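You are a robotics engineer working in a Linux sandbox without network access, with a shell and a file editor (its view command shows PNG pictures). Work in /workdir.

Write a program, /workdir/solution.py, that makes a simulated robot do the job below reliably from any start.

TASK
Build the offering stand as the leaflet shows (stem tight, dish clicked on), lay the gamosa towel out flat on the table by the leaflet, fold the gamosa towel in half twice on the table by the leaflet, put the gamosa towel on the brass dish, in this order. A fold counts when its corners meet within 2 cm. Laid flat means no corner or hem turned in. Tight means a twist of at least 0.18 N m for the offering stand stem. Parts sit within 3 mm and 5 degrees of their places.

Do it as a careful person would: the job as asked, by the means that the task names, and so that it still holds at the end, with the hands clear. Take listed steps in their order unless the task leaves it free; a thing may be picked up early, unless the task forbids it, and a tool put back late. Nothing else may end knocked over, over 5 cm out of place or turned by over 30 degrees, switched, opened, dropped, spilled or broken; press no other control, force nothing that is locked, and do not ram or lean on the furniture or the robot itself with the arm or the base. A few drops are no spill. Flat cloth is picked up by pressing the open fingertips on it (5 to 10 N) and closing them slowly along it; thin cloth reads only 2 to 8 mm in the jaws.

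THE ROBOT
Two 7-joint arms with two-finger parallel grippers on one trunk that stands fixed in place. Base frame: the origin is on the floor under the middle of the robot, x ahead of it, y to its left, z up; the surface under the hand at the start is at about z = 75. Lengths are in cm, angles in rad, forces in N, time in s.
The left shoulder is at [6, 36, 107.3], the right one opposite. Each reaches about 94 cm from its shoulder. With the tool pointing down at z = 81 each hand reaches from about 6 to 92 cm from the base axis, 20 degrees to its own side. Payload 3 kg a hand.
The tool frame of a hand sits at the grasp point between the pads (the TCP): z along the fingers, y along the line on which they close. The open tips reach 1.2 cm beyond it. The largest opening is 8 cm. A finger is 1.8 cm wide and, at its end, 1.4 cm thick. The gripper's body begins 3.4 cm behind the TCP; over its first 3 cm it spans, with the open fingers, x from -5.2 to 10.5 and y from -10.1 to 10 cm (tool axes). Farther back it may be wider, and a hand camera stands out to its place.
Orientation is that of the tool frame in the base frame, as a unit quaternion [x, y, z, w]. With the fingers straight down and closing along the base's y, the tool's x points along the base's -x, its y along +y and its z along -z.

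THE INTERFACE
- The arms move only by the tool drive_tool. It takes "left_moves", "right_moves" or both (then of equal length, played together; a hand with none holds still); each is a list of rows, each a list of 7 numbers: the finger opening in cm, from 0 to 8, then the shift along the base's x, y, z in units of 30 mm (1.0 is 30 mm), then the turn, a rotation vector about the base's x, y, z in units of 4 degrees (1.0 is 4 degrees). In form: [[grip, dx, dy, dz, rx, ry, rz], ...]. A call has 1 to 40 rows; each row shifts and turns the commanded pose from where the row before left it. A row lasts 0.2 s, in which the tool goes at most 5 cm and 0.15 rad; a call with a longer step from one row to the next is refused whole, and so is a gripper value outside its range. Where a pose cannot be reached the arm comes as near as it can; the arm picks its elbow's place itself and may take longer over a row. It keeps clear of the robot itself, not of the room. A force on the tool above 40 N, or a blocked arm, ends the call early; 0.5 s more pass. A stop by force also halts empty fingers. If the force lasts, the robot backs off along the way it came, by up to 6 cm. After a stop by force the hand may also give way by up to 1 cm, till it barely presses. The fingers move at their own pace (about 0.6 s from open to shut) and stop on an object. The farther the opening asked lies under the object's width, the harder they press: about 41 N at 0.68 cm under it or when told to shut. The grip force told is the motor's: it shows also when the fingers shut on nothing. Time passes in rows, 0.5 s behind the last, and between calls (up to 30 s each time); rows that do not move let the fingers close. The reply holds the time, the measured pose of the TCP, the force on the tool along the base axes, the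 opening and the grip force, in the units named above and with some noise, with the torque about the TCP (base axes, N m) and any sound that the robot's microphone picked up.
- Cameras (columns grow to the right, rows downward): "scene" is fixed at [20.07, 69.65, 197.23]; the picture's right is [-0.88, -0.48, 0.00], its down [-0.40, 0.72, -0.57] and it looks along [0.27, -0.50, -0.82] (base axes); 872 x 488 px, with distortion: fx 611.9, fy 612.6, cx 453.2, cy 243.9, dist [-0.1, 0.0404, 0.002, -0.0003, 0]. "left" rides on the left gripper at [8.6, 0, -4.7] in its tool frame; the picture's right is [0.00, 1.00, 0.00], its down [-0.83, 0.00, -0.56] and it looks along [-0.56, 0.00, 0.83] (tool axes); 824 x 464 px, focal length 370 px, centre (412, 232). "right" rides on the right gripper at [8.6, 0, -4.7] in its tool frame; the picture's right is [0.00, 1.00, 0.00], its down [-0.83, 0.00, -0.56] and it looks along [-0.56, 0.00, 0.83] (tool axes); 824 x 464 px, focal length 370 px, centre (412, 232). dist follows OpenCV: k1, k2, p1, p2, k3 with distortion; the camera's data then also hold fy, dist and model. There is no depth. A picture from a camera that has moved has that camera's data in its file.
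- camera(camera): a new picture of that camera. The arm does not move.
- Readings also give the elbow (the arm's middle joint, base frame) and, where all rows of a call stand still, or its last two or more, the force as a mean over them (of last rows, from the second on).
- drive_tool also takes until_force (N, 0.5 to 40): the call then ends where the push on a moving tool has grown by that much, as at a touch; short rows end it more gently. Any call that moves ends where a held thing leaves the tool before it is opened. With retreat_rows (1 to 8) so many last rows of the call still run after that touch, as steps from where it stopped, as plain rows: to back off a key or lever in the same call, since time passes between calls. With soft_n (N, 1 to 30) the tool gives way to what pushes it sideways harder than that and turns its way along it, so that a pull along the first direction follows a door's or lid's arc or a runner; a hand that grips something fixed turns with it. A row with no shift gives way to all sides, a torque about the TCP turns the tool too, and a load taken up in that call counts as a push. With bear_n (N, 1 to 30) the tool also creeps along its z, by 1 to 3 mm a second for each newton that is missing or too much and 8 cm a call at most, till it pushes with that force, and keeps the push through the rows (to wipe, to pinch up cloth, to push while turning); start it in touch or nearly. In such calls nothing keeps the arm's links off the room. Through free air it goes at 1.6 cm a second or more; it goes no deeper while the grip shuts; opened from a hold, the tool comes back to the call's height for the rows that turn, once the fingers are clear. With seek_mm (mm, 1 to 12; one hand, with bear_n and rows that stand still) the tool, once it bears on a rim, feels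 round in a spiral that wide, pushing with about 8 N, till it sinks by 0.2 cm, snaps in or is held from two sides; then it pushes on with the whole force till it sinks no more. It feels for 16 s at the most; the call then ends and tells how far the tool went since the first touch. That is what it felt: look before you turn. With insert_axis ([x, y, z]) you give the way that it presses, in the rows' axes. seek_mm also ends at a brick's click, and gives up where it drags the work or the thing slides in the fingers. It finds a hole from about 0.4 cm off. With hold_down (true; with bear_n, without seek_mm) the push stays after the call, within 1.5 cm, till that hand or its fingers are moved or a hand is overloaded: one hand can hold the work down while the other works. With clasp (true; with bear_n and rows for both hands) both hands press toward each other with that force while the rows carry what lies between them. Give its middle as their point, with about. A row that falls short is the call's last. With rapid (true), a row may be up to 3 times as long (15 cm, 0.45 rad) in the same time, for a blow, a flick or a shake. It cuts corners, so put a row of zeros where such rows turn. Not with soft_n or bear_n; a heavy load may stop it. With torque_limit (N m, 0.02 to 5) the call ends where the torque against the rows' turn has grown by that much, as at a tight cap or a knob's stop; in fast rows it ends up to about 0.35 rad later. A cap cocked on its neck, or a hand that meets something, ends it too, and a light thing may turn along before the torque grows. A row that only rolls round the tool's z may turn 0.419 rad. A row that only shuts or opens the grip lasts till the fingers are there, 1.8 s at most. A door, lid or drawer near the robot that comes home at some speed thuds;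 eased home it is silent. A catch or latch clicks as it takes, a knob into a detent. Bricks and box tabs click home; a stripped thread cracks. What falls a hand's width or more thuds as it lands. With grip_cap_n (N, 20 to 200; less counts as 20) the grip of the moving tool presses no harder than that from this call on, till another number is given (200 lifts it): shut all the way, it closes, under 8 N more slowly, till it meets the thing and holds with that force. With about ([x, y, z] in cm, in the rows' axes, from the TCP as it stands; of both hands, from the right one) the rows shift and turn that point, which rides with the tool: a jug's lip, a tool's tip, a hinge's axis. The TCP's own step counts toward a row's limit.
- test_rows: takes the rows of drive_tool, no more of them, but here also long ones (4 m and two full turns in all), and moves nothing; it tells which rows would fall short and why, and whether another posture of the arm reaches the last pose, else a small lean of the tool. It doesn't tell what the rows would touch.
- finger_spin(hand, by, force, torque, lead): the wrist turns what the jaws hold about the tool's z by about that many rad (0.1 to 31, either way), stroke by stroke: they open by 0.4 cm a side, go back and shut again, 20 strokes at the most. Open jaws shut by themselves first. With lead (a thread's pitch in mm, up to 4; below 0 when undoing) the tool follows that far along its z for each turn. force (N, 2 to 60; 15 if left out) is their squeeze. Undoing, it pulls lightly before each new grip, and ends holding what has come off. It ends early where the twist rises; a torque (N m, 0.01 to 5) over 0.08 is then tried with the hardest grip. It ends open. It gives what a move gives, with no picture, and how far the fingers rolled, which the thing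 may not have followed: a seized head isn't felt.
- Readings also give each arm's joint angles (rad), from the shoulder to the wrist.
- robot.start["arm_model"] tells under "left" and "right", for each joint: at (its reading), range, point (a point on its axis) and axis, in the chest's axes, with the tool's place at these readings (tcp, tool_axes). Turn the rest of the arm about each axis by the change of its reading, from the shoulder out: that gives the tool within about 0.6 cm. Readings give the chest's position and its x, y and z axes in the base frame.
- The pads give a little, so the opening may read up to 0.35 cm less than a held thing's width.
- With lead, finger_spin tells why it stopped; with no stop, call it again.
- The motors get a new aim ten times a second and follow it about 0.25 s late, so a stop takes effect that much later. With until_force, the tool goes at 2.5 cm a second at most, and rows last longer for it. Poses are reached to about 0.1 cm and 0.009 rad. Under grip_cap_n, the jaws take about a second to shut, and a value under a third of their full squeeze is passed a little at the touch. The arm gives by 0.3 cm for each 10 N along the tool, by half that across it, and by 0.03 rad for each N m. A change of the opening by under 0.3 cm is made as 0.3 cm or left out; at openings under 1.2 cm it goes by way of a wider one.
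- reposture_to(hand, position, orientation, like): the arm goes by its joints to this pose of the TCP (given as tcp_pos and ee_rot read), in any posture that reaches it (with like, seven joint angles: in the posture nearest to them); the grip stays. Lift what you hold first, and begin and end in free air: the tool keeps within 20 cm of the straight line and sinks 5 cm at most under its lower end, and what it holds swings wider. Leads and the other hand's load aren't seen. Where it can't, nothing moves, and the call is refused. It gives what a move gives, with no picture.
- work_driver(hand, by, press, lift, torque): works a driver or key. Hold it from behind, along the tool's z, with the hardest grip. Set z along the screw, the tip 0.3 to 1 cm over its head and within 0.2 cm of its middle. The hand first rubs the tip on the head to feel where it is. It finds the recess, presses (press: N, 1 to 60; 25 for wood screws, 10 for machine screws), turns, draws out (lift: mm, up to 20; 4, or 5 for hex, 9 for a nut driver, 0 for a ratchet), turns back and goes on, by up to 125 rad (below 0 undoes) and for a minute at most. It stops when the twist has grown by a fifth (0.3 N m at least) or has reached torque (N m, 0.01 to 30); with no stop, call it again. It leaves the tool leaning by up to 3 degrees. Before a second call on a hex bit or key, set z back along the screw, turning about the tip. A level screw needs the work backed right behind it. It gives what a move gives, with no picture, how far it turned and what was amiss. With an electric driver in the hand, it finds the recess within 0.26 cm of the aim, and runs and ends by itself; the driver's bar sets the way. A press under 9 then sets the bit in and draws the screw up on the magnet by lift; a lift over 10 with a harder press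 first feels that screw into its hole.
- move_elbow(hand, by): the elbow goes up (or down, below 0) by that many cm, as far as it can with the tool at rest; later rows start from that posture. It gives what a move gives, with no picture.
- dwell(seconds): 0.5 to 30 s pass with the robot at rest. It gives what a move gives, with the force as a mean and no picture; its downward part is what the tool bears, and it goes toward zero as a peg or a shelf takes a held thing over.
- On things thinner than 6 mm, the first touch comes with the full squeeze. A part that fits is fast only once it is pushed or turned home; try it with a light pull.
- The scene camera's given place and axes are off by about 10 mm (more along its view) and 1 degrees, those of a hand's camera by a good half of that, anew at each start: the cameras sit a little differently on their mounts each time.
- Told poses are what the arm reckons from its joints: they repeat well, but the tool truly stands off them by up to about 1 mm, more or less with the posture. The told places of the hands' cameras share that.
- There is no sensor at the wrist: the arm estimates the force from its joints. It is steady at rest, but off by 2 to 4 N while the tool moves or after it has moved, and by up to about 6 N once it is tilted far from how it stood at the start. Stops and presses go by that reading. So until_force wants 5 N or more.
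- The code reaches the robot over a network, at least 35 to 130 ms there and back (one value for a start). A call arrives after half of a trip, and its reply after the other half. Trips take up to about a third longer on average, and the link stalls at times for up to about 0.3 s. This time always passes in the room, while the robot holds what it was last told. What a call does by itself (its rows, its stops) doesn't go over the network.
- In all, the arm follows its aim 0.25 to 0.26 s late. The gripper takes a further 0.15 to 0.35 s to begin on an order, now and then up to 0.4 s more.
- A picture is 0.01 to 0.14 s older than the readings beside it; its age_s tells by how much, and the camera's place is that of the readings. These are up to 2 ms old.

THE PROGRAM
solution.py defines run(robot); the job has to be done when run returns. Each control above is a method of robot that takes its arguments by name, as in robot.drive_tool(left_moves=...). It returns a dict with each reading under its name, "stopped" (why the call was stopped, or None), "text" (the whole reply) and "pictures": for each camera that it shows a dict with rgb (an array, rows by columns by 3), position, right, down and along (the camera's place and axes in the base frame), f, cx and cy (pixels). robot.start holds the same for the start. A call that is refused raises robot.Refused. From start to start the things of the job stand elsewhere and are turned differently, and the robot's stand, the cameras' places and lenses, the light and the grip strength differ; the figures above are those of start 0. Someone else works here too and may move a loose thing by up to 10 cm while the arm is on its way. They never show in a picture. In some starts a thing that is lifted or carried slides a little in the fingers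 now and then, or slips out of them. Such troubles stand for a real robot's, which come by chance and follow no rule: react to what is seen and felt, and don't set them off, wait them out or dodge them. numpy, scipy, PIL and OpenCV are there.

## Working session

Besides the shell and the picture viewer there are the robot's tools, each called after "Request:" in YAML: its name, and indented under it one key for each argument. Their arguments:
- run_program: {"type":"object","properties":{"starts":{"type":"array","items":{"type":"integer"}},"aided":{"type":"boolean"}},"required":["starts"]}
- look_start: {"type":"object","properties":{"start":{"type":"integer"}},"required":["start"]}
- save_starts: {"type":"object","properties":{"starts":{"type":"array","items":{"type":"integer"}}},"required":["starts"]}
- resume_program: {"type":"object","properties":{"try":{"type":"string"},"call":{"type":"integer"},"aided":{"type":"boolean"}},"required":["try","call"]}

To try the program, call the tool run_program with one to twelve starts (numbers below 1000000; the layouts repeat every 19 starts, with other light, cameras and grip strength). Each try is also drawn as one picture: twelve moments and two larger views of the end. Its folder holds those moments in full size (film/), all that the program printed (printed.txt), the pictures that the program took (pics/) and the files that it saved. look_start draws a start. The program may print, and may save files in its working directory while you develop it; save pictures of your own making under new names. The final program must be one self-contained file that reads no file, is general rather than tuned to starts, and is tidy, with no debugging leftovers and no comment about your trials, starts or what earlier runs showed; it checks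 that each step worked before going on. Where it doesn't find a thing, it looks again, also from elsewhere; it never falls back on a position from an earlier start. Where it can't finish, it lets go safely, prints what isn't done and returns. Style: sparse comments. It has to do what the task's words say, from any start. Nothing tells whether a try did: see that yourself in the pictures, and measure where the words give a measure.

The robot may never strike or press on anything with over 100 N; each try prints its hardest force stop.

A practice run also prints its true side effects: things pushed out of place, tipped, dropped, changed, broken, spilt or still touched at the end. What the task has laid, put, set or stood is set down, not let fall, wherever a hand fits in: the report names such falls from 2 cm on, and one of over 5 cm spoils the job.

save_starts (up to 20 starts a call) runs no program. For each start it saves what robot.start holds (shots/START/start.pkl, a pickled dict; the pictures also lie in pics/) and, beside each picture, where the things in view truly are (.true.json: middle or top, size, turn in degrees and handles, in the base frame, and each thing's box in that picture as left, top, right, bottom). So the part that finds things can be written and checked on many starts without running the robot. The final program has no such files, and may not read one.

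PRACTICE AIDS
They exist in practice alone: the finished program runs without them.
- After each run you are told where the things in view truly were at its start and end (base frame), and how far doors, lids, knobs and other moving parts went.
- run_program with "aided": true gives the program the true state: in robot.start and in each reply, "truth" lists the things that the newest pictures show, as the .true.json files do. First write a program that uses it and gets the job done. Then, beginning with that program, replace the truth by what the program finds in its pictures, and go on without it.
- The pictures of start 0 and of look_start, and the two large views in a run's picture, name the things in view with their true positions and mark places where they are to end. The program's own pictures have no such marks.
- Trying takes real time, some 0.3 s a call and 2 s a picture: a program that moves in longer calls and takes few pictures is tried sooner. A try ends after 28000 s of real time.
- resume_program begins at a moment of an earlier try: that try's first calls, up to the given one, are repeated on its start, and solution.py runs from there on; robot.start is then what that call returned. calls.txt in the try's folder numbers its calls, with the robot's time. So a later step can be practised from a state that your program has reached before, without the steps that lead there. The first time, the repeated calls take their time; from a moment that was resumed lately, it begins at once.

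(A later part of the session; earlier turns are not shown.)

View /workdir/tmp/a.png

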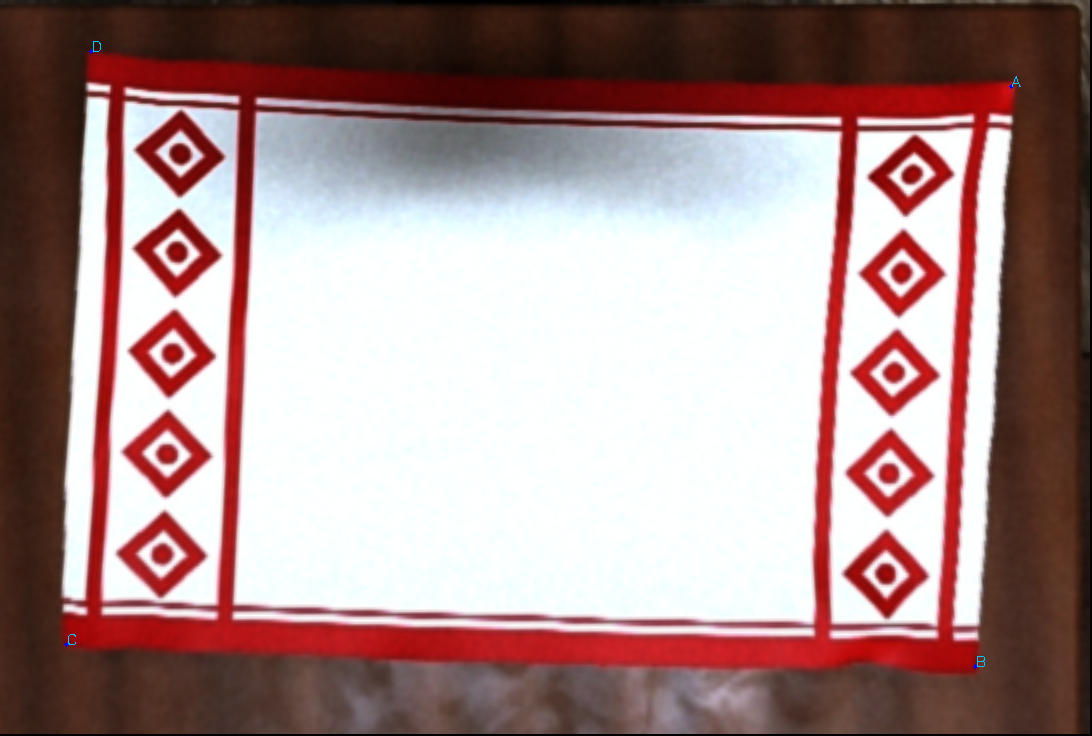

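```bash
cd /workdir/dev; ls; wc -l src/*.py; cat build.sh; cat src/g_towel.py
```

```text
base0.py
build.sh
crop.py
e1.py
e10.py
e11.py
e12.py
e13.py
e14.py
e15.py
e16.py
e17.py
e18.py
e19.py
e2.py
e20.py
e21.py
e22.py
e23.py
e24.py
e25.py
e26.py
e27.py
e28.py
e29.py
e3.py
e30.py
e31.py
e32.py
e33.py
e34.py
e35.py
e36.py
e4.py
e5.py
e6.py
e7.py
e8.py
e9.py
last.sh
mkres.py
mont.py
offl.py
src
t_ba.py
t_cal.py
t_cl2.py
t_cls.py
t_col.py
t_d3.py
t_d4.py
t_d5.py
t_dia.py
t_dish.py
t_dish2.py
t_fing.py
t_j.py
t_m.py
t_parts.py
t_pat.py
t_pat2.py
t_rz.py
t_sh.py
t_st.py
t_tab.py
t_v.py
t_w.py
t_x.py
t_z.py
x_collect.py
x_e1.py
x_e2.py
x_e3.py
x_full.py
x_hook.py
x_res.py
x_s.py
x_s1.py
x_stand.py
x_survey_old.py
x_tow.py
x_v.py
  298 src/a_motion.py
  160 src/b_view.py
   34 src/c_survey.py
  115 src/d_parts.py
  380 src/e_stand.py
  133 src/f_cloth.py
  429 src/g_towel.py
   16 src/h_run.py
 1565 total
#!/bin/bash
# build.sh [dev files...] : solution.py = src/[a-p]_*.py + dev files
cd /workdir/dev; cat src/[a-p]_*.py > ../solution.py; for f in "$@"; do echo >> ../solution.py; cat $f >> ../solution.py; done; python3 -m py_compile ../solution.py && wc -l ../solution.py


def gaze(hand, place, height, yaw=0.0):
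    """A picture of a place on the table from above, or from as far out as the arm reaches."""
    for back in range(0, 40, 3):
        pose = viewpoint(at(place - back * heading(yaw), TABLE + height), yaw, rad(10) + math.atan2(back, height))
        if hand.stretch(pose) < 68:
            break
    hand.grip = 8
    hand.move(*hand.way_to(pose, 0))
    return hand.look()


class Towel:
    """Lays the towel flat with a long hem toward the robot, folds it twice and puts it on the dish."""
    LENGTH, WIDTH = 41.2, 26.3
    DISH_FLOOR = 91.55
    FLAP = 4.9

    def __init__(self, rig, dish):
        self.rig, self.dish = rig, dish
        self.left, self.right = rig.hands
        self.near = max(3.5, self.left.shoulder[0] + 29)
        self.tolerance = 1.8

    def go(self, hand, *way, **options):
        return hand.move(*(hand.reaching(pose) for pose in way), **options)

    def carry(self, middles, apart, yaw, **options):
        """Moves the hands side by side along a way of their middle, their cameras turned outward by yaw."""
        square = angle_of(apart) - math.pi / 2
        self.rig.move({hand: [hand.reaching(Pose(middle + hand.side * at(apart, 0) / 2, square - hand.side * yaw), 70) for middle in middles]
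                       for hand in self.rig.hands}, **options)

    def in_line(self, middle, apart):
        """Poses for the left hand beyond the right one, which leans back to keep the wrists apart."""
        out = unit(apart)
        far = self.left.reaching(Pose(middle + at(apart, 0) / 2, angle_of(out)), 70, out)
        near = self.right.reaching(Pose(middle - at(apart, 0) / 2, far.yaw, far.lean + rad(14) * out), 70.5)
        return {self.left: far, self.right: near}

    def holding(self, *hands):
        if min(hand.gap for hand in hands) < 0.08:
            raise Trouble('the cloth is not in the fingers')

    def pinch(self, poses):
        """Presses open fingertips on the cloth under their poses and closes them along it; tells whether that held."""
        for hand, pose in poses.items():
            hand.grip = 4.4
            hand.move(pose, step=2.5)
            hand.settle(pose)
            hand.touch(-6 * UP, force=6, step=0.5)
            hand.grip = 0
        self.rig.drive({hand: [[grip] + [0.0] * 6 for grip in (4.4, 4.4, 4.4, 4.4, 3.3, 2.3, 1.3, 0.0, 0.0)] for hand in poses}, bear_n=7)
        self.rig.move({hand: [hand.pose.moved(2.5 * UP)] for hand in poses}, step=1)
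        return min(hand.gap for hand in poses) > 0.08

    def fits(self, hand, pose):
        """Whether a hand can work under a pose: within reach, on the table and clear of the leaflet and the dish."""
        pose = pose.level(TABLE + TIP)
        points = hand_points(pose, 5)
        return (pose.pos[0] > 2.5 and abs(pose.pos[1]) < HALF_WIDTH - 2.5 and 20 < hand.stretch(pose) < 71
                and (points[:, 0] < LEAFLET - 1 + 0.3 * (points[:, 2] - TABLE)).all()
                and np.linalg.norm(points[:, :2] - self.dish, axis=1).min() > 17.5)

    def over(self, hand, corner, inset=3.3, height=6):
        spot = corner.tip + inset * corner.inward
        easy = hand.easy_yaw(spot)
        return Pose(at(spot, TABLE + height), easy + np.clip(wrap(angle_of(corner.inward) - easy), -rad(158), rad(158)))

    def pinch_corner(self, hand, corner):
        for inset in (3.3, 3.5, 3.8, 4.2):
            hand.grip = 8
            self.go(hand, *hand.way_to(self.over(hand, corner, inset, 16), 0))
            corner = next((other for other in Sheet(hand.look(), corner.tip - 12, corner.tip + 12).corners(0.25)
                           if other.side == corner.side and norm(other.tip - corner.tip) < 3), None)
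            if corner is None:
                break
            if self.pinch({hand: self.over(hand, corner, inset)}):
                return
        raise Trouble('the corner was not caught')

    def trail(self, yaw):
        """Lets the towel hang from the left hand and draws it out along the table."""
        left, x = self.left, 15
        self.go(left, left.pose.level(max(left.pos[2], 104)), Pose((x, 6, 124), yaw), Pose((x, -3, 124), yaw), step=3)
        self.rig.call('dwell', seconds=1)
        self.go(left, *(Pose((x, y, z), yaw) for y, z in ((2, 117), (21, 103), (39, 95))), step=2)
        self.holding(left)

    def turn_out(self, sheet):
        """Lifts the trailing end and lays it away from the robot, which brings the side of the long hem on top."""
        left, right = self.left.pos, self.right
        away = np.linalg.norm(sheet.cloth - left[:2], axis=1)
        end = sheet.cloth[abs(away - away.max() + 3.5) < 0.5].mean(0)
        if not self.pinch({right: right.reaching(Pose(at(end, TABLE + 6), angle_of(left[:2] - end)), 71)}):
            return
        start = Pose(left + unit(np.array([9, end[1], 101]) - left) * (norm(right.pos - left) - 2), rad(90))
        self.go(right, start, step=2.5)
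        if right.touch(unit(start.pos - left) * (43 - norm(start.pos - left)), force=6, step=0.4):
            right.move(right.pose.moved(unit(left - right.pos)))
        span = norm(right.pos - left)
        self.holding(*self.rig.hands)
        self.go(right, *(Pose((x, left[1] - math.sqrt(span ** 2 - (x - left[0]) ** 2 - (z - left[2]) ** 2), z), rad(90))
                         for x, z in ((7, 98), (14, 91), (21, 84), (26, 79.5))), step=1.5)
        right.open(7)
        right.move(right.pose.level(96))

    def second_corner(self):
        """Finds the corner at the other end of the long hem that the left hand holds."""
        for turns_left in (3, 2, 1, 0):
            sheet = Sheet(gaze(self.right, np.array([16, 13]), 34, rad(70)))
            for corner in sheet.corners():
                toward = self.left.pos - at(corner.tip, TABLE)
                if corner.side < 0 and 26 < norm(toward) < 41 and corner.hem @ unit(toward[:2]) > 0.5:
                    return corner
            if turns_left:
                self.turn_out(sheet)
        raise Trouble('no second corner showed')

    def tauten(self, most):
        """Draws the hands apart in small steps till the cloth between them is just taut."""
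        left, right = self.left, self.right
        apart, pulls = unit(left.pos - right.pos), []
        while norm(left.pos - right.pos) < most and not (pulls and pulls[-1] > pulls[0] + 4.5):
            step = {hand: self.rig.row(0, hand.pose, hand.pose.moved(hand.side * 0.25 * apart)) for hand in self.rig.hands}
            self.rig.drive({hand: [row] for hand, row in step.items()})
            pulls.append((right.force - left.force) @ apart / 2)
            self.holding(left, right)
        return norm(left.pos - right.pos)

    def let_go(self, grip=7.0):
        """Opens both hands at once, in the air, so that the pleats spring flat."""
        for hand in self.rig.hands:
            hand.grip = grip
        self.rig.drive({hand: [[grip] + [0.0] * 6] * 2 for hand in self.rig.hands})

    def withdraw(self):
        self.rig.move({hand: [hand.pose.level(86), hand.reaching(hand.pose.moved([0, 3 if hand.side > 0 else -12, 0]).level(104), 70)]
                       for hand in self.rig.hands})
        self.right.park()

    def smooth(self):
        """Strokes the two corners that were just let go outward with the shut fingertips."""
        hands = self.rig.hands
        outward = {hand: unit([-1, hand.side, 0]) for hand in hands}
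        self.rig.move({hand: [hand.pose.moved(outward[hand] + 2 * UP)] for hand in hands})
        for hand in hands:
            hand.open(0)
            hand.move(hand.pose.level(TABLE + 3))
            hand.touch(-3 * UP, force=5, step=0.4)
        self.rig.move({hand: [hand.pose.moved(1.8 * outward[hand])] for hand in hands}, step=0.3, bear_n=4)

    def lay(self):
        near = self.near
        y = next((y for y in np.arange(18, 12, -0.5)
                  if self.left.stretch(self.left.reaching(Pose((near + 27.5, y + 19, 101), 0), 70)) < 70.5), 12)
        span = min(norm(self.left.pos - self.right.pos) - 2, 33)
        self.carry([np.array([near + 12, y + 2, 106])], (0, span), rad(45), step=2.5)
        span = self.tauten(39)
        self.carry([np.array([near + x, y, z]) for x, z in ((26, 104), (27.5, 101))], (0, span), rad(45), step=2)
        self.rig.call('dwell', seconds=1)
        self.carry([np.array([near + x, y, z]) for x, z in ((20, 92), (8.5, 81), (4.5, 79))], (0, span), rad(45), step=1.5)
        self.let_go()
        self.smooth()
        self.withdraw()

    def drop_off(self, *hands):
        """Sets down what the hands hold, away from the table's edges."""
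        middle = np.mean([hand.pos for hand in hands], 0)
        shift = at(np.clip(middle[:2], (12, 4), (22, 32)), 80) - middle
        self.rig.move({hand: [hand.reaching(Pose(hand.pos + shift * [1, 1, down], hand.pose.yaw)) for down in (0.5, 1)] for hand in hands}, step=2)
        self.let_go()

    def take_anywhere(self, hand, sheet, level, usable):
        """Pinches the towel as far out as is usable."""
        spots = sheet.points[cv2.erode(sheet.mask.astype(np.uint8), disc(5)) > 0][::30]
        poses = [Pose(at(spot, level + 8), hand.easy_yaw(spot) + rad(45) * hand.side) for spot in spots]
        poses = sorted(filter(usable, poses), key=lambda pose: -norm(pose.pos[:2] - sheet.cloth.mean(0)))
        for pose in poses[:40:10]:
            self.go(hand, *hand.way_to(pose, level + 14))
            if self.pinch({hand: pose}):
                return True
        return False

    def fetch(self):
        """Brings the towel back from the dish or from the right side of the table."""
        hand = self.right
        self.left.park()
        view = gaze(hand, self.dish + [-6, 8], 50)
        if not (self.take_anywhere(hand, Sheet(view, self.dish - 17, self.dish + 17, self.DISH_FLOOR + 0.4), self.DISH_FLOOR,
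                                   lambda pose: norm(pose.pos[:2] - self.dish) < 9.5)
                or self.take_anywhere(hand, Sheet(view, (-2, -HALF_WIDTH), (LEAFLET, 20)), TABLE, lambda pose: self.fits(hand, pose))):
            raise Trouble('the towel was not found within reach')
        self.go(hand, hand.pose.level(hand.pos[2] + 22), Pose((15, 8, 112), 0), step=2)
        self.drop_off(hand)
        hand.park()

    def shuffle(self, sheet, corners):
        """Draws the towel out anew, so that other corners may show."""
        if corners:
            self.pinch_corner(self.left, corners[0])
        elif not self.take_anywhere(self.left, sheet, TABLE, lambda pose: self.fits(self.left, pose)):
            return self.fetch()
        self.trail(rad(70))
        self.drop_off(self.left)

    def unfurl(self, sheet, corners):
        """Takes the two corners of a long hem and lays the towel out by them, if a corner offers itself."""
        lefts, rights = ([corner for corner in corners if self.fits(hand, self.over(hand, corner))] for hand in self.rig.hands)
        firsts = [corner for corner in lefts if corner.side > 0]
        pairs = [(a, b) for a in firsts for b in rights if b.side < 0 and 28 < a.tip[1] - b.tip[1] < 43
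                 and min(a.hem @ unit(b.tip - a.tip), b.hem @ unit(a.tip - b.tip)) > 0.8]
        if pairs:
            for hand, corner in zip(self.rig.hands, pairs[0]):
                self.pinch_corner(hand, corner)
        elif firsts:
            self.pinch_corner(self.left, firsts[0])
            self.trail(0)
            self.pinch_corner(self.right, self.second_corner())
        else:
            return self.shuffle(sheet, lefts)
        self.lay()

    def flat_tips(self, sheet, corners):
        """The four tips from near left round to far left, if the towel lies flat with a long hem toward the robot."""
        quad = [corner for direction in ((-1, 1), (-1, -1), (1, -1), (1, 1)) for corner in corners
                if norm(corner.tip - sheet.tip(direction)) < 1.5]
        if len(quad) == 4:
            tips, inner = (np.array([corner.tip + inset * corner.inward for corner in quad]) for inset in (0, 2))
            sides = np.roll(tips, -1, 0) - tips
            if (abs(np.linalg.norm(sides, axis=1) - [self.LENGTH, self.WIDTH] * 2).max() < 1.5 and abs(sides[0, 0]) < 6
                    and sheet.amount(sheet.mask, np.linspace(inner, np.roll(inner, -1, 0), 40)).min() > 0.5):
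                return list(tips)

    def spread(self):
        for _ in range(10):
            try:
                sheet = Sheet(gaze(self.left, np.array([self.near + 13, 17]), 46))
                corners = sheet.corners()
                tips = self.flat_tips(sheet, corners)
                if tips:
                    return sheet, tips
                self.unfurl(sheet, corners)
            except Trouble as trouble:
                print(f'Could not lay the towel flat: {trouble}.')
                self.recover()
        raise Stuck('lay the towel flat')

    def recover(self):
        holders = [hand for hand in self.rig.hands if hand.grip == 0 and hand.gap > 0.08]
        with suppress(Trouble):
            if self.right in holders and norm(self.right.pos[:2] - self.dish) < 14:
                self.go(self.right, Pose(at(self.dish, self.DISH_FLOOR + 4), self.right.pose.yaw), step=2)
            elif holders and max(hand.pos[2] for hand in holders) > TABLE + 6:
                self.drop_off(*holders)
        self.let_go()
        for hand in self.rig.hands[::-1]:
            hand.park()

    def check(self, tips, what):
        miss = max(norm(a - b) for a, b in itertools.combinations(tips, 2))
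        if miss > self.tolerance:
            raise Trouble(f'the corners {what} are {miss:.1f} cm apart')

    def fold_across(self, sheet, tips):
        """Lifts the towel by the middles of its long hems, so that the halves hang together, and drags it down again."""
        left, right = hands = self.rig.hands
        x = self.near + 13

        def trace(*way):
            poses = [self.in_line(middle, apart) for middle, apart in way]
            self.rig.move({hand: [pair[hand] for pair in poses] for hand in hands}, step=1.2)
            self.holding(*hands)

        across = unit(tips[2] + tips[3] - tips[0] - tips[1])
        near, far = sheet.hem_middle(tips[:2], across), sheet.hem_middle(tips[2:], -across)
        middle, apart = (near + far) / 2, far - near - 5.6 * across
        poses = self.in_line(at(middle, TABLE + 4), apart)
        self.go(left, poses[left].moved([0, 18, 0]).level(108))
        right.bias += at(near - Sheet(gaze(right, near - [0, 4], 34)).hem_middle(tips[:2], across), 0)
        self.go(right, poses[right].moved([0, -15, 0]).level(105))
        self.rig.move({hand: [hand.reaching(pose.moved([0, 8 * hand.side, 3]))] for hand, pose in poses.items()})
        if not self.pinch(poses):
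            raise Trouble('the middle of the towel was not caught')
        apart = (left.pos - right.pos)[:2]
        square = np.array([norm(apart), 0])
        trace((at(middle, 98), apart), (np.array([x, -5, 98]), square))
        self.rig.call('dwell', seconds=1)
        trace(*((np.array([x, y, z]), square) for y, z in ((-4, 95.5), (3, 92), (11, 86), (19, 81.5), (21.5, 80))))
        self.let_go(4)
        self.withdraw()
        return np.array([x, 13])

    def scoop(self, edges, inward, thickness):
        """Takes all layers at an edge: the inner fingers pin them while the outer ones come in from the bare table."""
        def pose(hand, gap):
            roll = thickness * (0.05 + 0.7 / (max(gap, 1.3) + 1.4))
            return Pose(at(edges[hand] + inward * (self.FLAP - gap / 2), TABLE + 3), angle_of(inward) - hand.side * math.pi / 2, inward * roll)

        gaps = *np.linspace(self.FLAP + 0.4, 1.3, 4).tolist(), 0.0
        starts = {hand: pose(hand, gaps[0]) for hand in edges}
        self.left.grip = self.right.grip = gaps[0]
        self.rig.move({hand: [hand.reaching(start.moved([0, 8 * hand.side, 0]).level(104)), start.moved(3 * UP)] for hand, start in starts.items()})
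        for hand, start in starts.items():
            hand.settle(start)
            hand.touch(-3 * UP, force=5, step=0.5)
        for before, gap in zip(gaps, gaps[1:]):
            rows = {hand: [self.rig.row(gap, pose(hand, before), pose(hand, before).toward(pose(hand, gap), 0.5))] * 2
                    + [[gap] + [0.0] * 6] * (1 if gap else 3) for hand in edges}
            with suppress(Trouble):
                self.rig.drive(rows, bear_n=8)
        self.left.grip = self.right.grip = 0
        self.rig.move({hand: [hand.pose.moved(2.5 * UP)] for hand in edges}, step=1)

    def pair(self, sheet, hem, end):
        """The tips of both layers at a corner of the first fold; a hidden one is as much shorter as the top one is longer."""
        outer, top = sheet.stack(hem, end)
        hidden = 2 * max((sheet.edge(top + 3 * end, hem) - outer) @ hem - 20.5, 0) * ((top - outer) @ hem < 0.5)
        self.check([top, outer + hidden * hem], 'of the first fold')
        return outer, top, outer + hidden * hem

    def take_hem(self, middle):
        """Scoops up the near hem at both ends; tells how its tips lie from the right hand, along the hem and the end."""
        for thickness in (0.22, 0.28, 0.16):
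            sheet = Sheet(gaze(self.left, middle, 36), z=TABLE + 0.25)
            end = unit(sheet.tip((1, -1)) - sheet.tip((-1, -1)))
            self.pair(sheet, left_of(end), -end)
            tips = np.array(self.pair(sheet, left_of(end), end))
            edges = {hand: sheet.edge(tips[0] + reach * left_of(end) + 3 * end, -end) for hand, reach in zip(self.rig.hands, (17.4, 4))}
            hem = unit(edges[self.left] - edges[self.right])
            self.scoop(edges, -left_of(hem), thickness)
            if self.left.gap > 0.15 and self.right.gap > 0.34:
                return (tips - edges[self.right]) @ np.array([hem, -left_of(hem)]).T - [0, self.FLAP]
            self.let_go()
            self.withdraw()
        raise Trouble('a layer stayed on the table')

    def fold_along(self, middle):
        """Lifts the doubled towel by its near hem, drags the far half into its place and brings the hem back onto it."""
        left, right = self.rig.hands
        held = self.take_hem(middle)
        middle, apart = (left.pos + right.pos) / 2 + [5, 0, 0], (left.pos - right.pos)[:2]
        x, y, span = self.near - 1, 11, norm(apart)
        self.carry([at(middle, 88), at(middle, 100.5)], apart, rad(90), step=1.5)
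        self.carry([np.array([x, y, 100.5])], (0, span), rad(90), step=1.5)
        self.rig.call('dwell', seconds=1)
        self.carry([np.array([x + ahead, y, z]) for ahead, z in ((1, 98), (8, 94), (16, 88.5), (24, 84), (17, 84.5))], (0, span), rad(90), step=1)
        self.holding(left, right)
        sheet = Sheet(right.look(), (x, y - 17), (x + 16, y), TABLE + 0.25)
        lower = sheet.stack(np.array([0, 1]), np.array([1, 0]))
        hem = sheet.top_corner((1, 0)).hem
        axes = np.array([hem, -left_of(hem)])
        goal = lower[0] - held[0] @ axes + span / 2 * hem
        self.carry([at(goal + 3 * axes[1], 82.5), at(goal, 80.5)], span * hem, rad(90), step=1)
        self.holding(left, right)
        self.let_go()
        self.withdraw()
        place = lower[0] + [10.3, 6.6] @ axes
        top = Sheet(gaze(left, place - [2, 4], 26), place - 16, place + 16, TABLE + 0.4).top_corner((1, 0)).tip
        self.check([*lower, top, top + (held[2] - held[1]) @ axes], 'of the second fold')
        left.park()
        return place

    def push_out(self, corner):
        """Pushes the packet by its long crease, turning it, till its corners stand out over the table's edge."""
        hand = self.right
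        for _ in range(3):
            turn = rad(55) - angle_of(corner.hem)
            spin = turned(UP * turn)[:2, :2]
            middle = corner.tip + 10.3 * corner.hem + 6.6 * corner.end
            way = heading(angle_of(corner.end) + turn / 2)
            shift = -way * max((middle + spin @ (corner.tip - middle))[0] + 4, 0) / way[0]
            finger = middle + 6.6 * corner.end + np.clip(43 * turn / (norm(shift) + 0.1), -5.5, 5.5) * corner.hem
            start = Pose(at(finger + 2.5 * corner.end, TABLE + 3), angle_of(corner.end))
            hand.grip = 5
            self.go(hand, *hand.way_to(start, 83))
            hand.touch(-3 * UP, step=0.5)
            z = hand.pos[2] + 0.2
            hand.move(start.level(z), start.to(at(finger + 0.5 * corner.end, z)),
                      Pose(at(middle + shift + spin @ (finger - middle), z), start.yaw + turn), step=0.4, turn=0.04)
            hand.move(hand.pose.moved([1, 0, 6]))
            corner = Sheet(gaze(hand, middle + shift - [5, 3], 22), middle - 16, middle + 16, TABLE + 0.4).top_corner((1, 0))
            if corner.tip[0] < -3.2:
                return corner
        raise Trouble('the packet did not slide to the edge')

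    def clamp(self, corner):
        """Takes the overhanging corners by their faces, coming in along the table's edge."""
        hand, aim = self.right, heading(rad(15))
        spot = corner.tip + unit(aim + corner.inward) * (-0.8 - corner.tip[0]) / unit(aim + corner.inward)[0]
        grasp = Pose(at(spot, TABLE + 2.8), rad(105), aim * rad(60))
        hand.grip = 5
        beside = grasp.moved([-0.5, -7, -2.8])
        hand.move(*hand.way_to(beside, 90))
        hand.move(grasp.moved([0, 0, -2.8]), grasp, step=0.6)
        hand.open(0)
        hand.stay(2)
        if hand.gap < 0.3:
            raise Trouble('not all layers are in the fingers')

    def offer(self, place):
        """Takes the packet by its corners and draws it over the rim onto the dish."""
        hand = self.right
        sheet = Sheet(gaze(hand, place - [2, 5], 26), place - 16, place + 16, TABLE + 0.4)
        self.clamp(self.push_out(sheet.top_corner((1, 0))))
        start, (x, y) = hand.pose, self.dish + [1.5, 0]
        self.go(hand, start.moved([2, 0, 7]), Pose((12, start.pos[1], 101), start.yaw),
                Pose((x, y + 26, 113), math.pi), step=1.5, turn=0.1)
        self.holding(hand)
        self.go(hand, *(Pose((x, y + ahead, z), math.pi, (0, rad(lean)))
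                        for ahead, z, lean in ((12, 111, 0), (1.5, 103.5, 10), (-7.5, 95.5, 20))), step=1.2)
        self.holding(hand)
        hand.open(4)
        hand.move(hand.pose.moved([0, -3, 4]), hand.pose.level(106), step=1.5)
        sheet = Sheet(gaze(hand, self.dish, 45), self.dish - 17, self.dish + 17, self.DISH_FLOOR + 0.4)
        corner = sheet.top_corner((1, 1))
        if norm(corner.tip + 10.3 * corner.hem + 6.6 * corner.end - self.dish) > 6:
            raise Trouble('the packet is not in the middle of the dish')

    def serve(self):
        """Folds are undone and made anew if their corners miss, with more patience at first than later."""
        for self.tolerance in (1.8, 1.9, 2.0, 2.5, 4.0):
            try:
                return self.offer(self.fold_along(self.fold_across(*self.spread())))
            except Trouble as trouble:
                print(f'Starting over with the towel: {trouble}.')
                self.recover()
        raise Stuck('fold the towel and put it on the dish')
```

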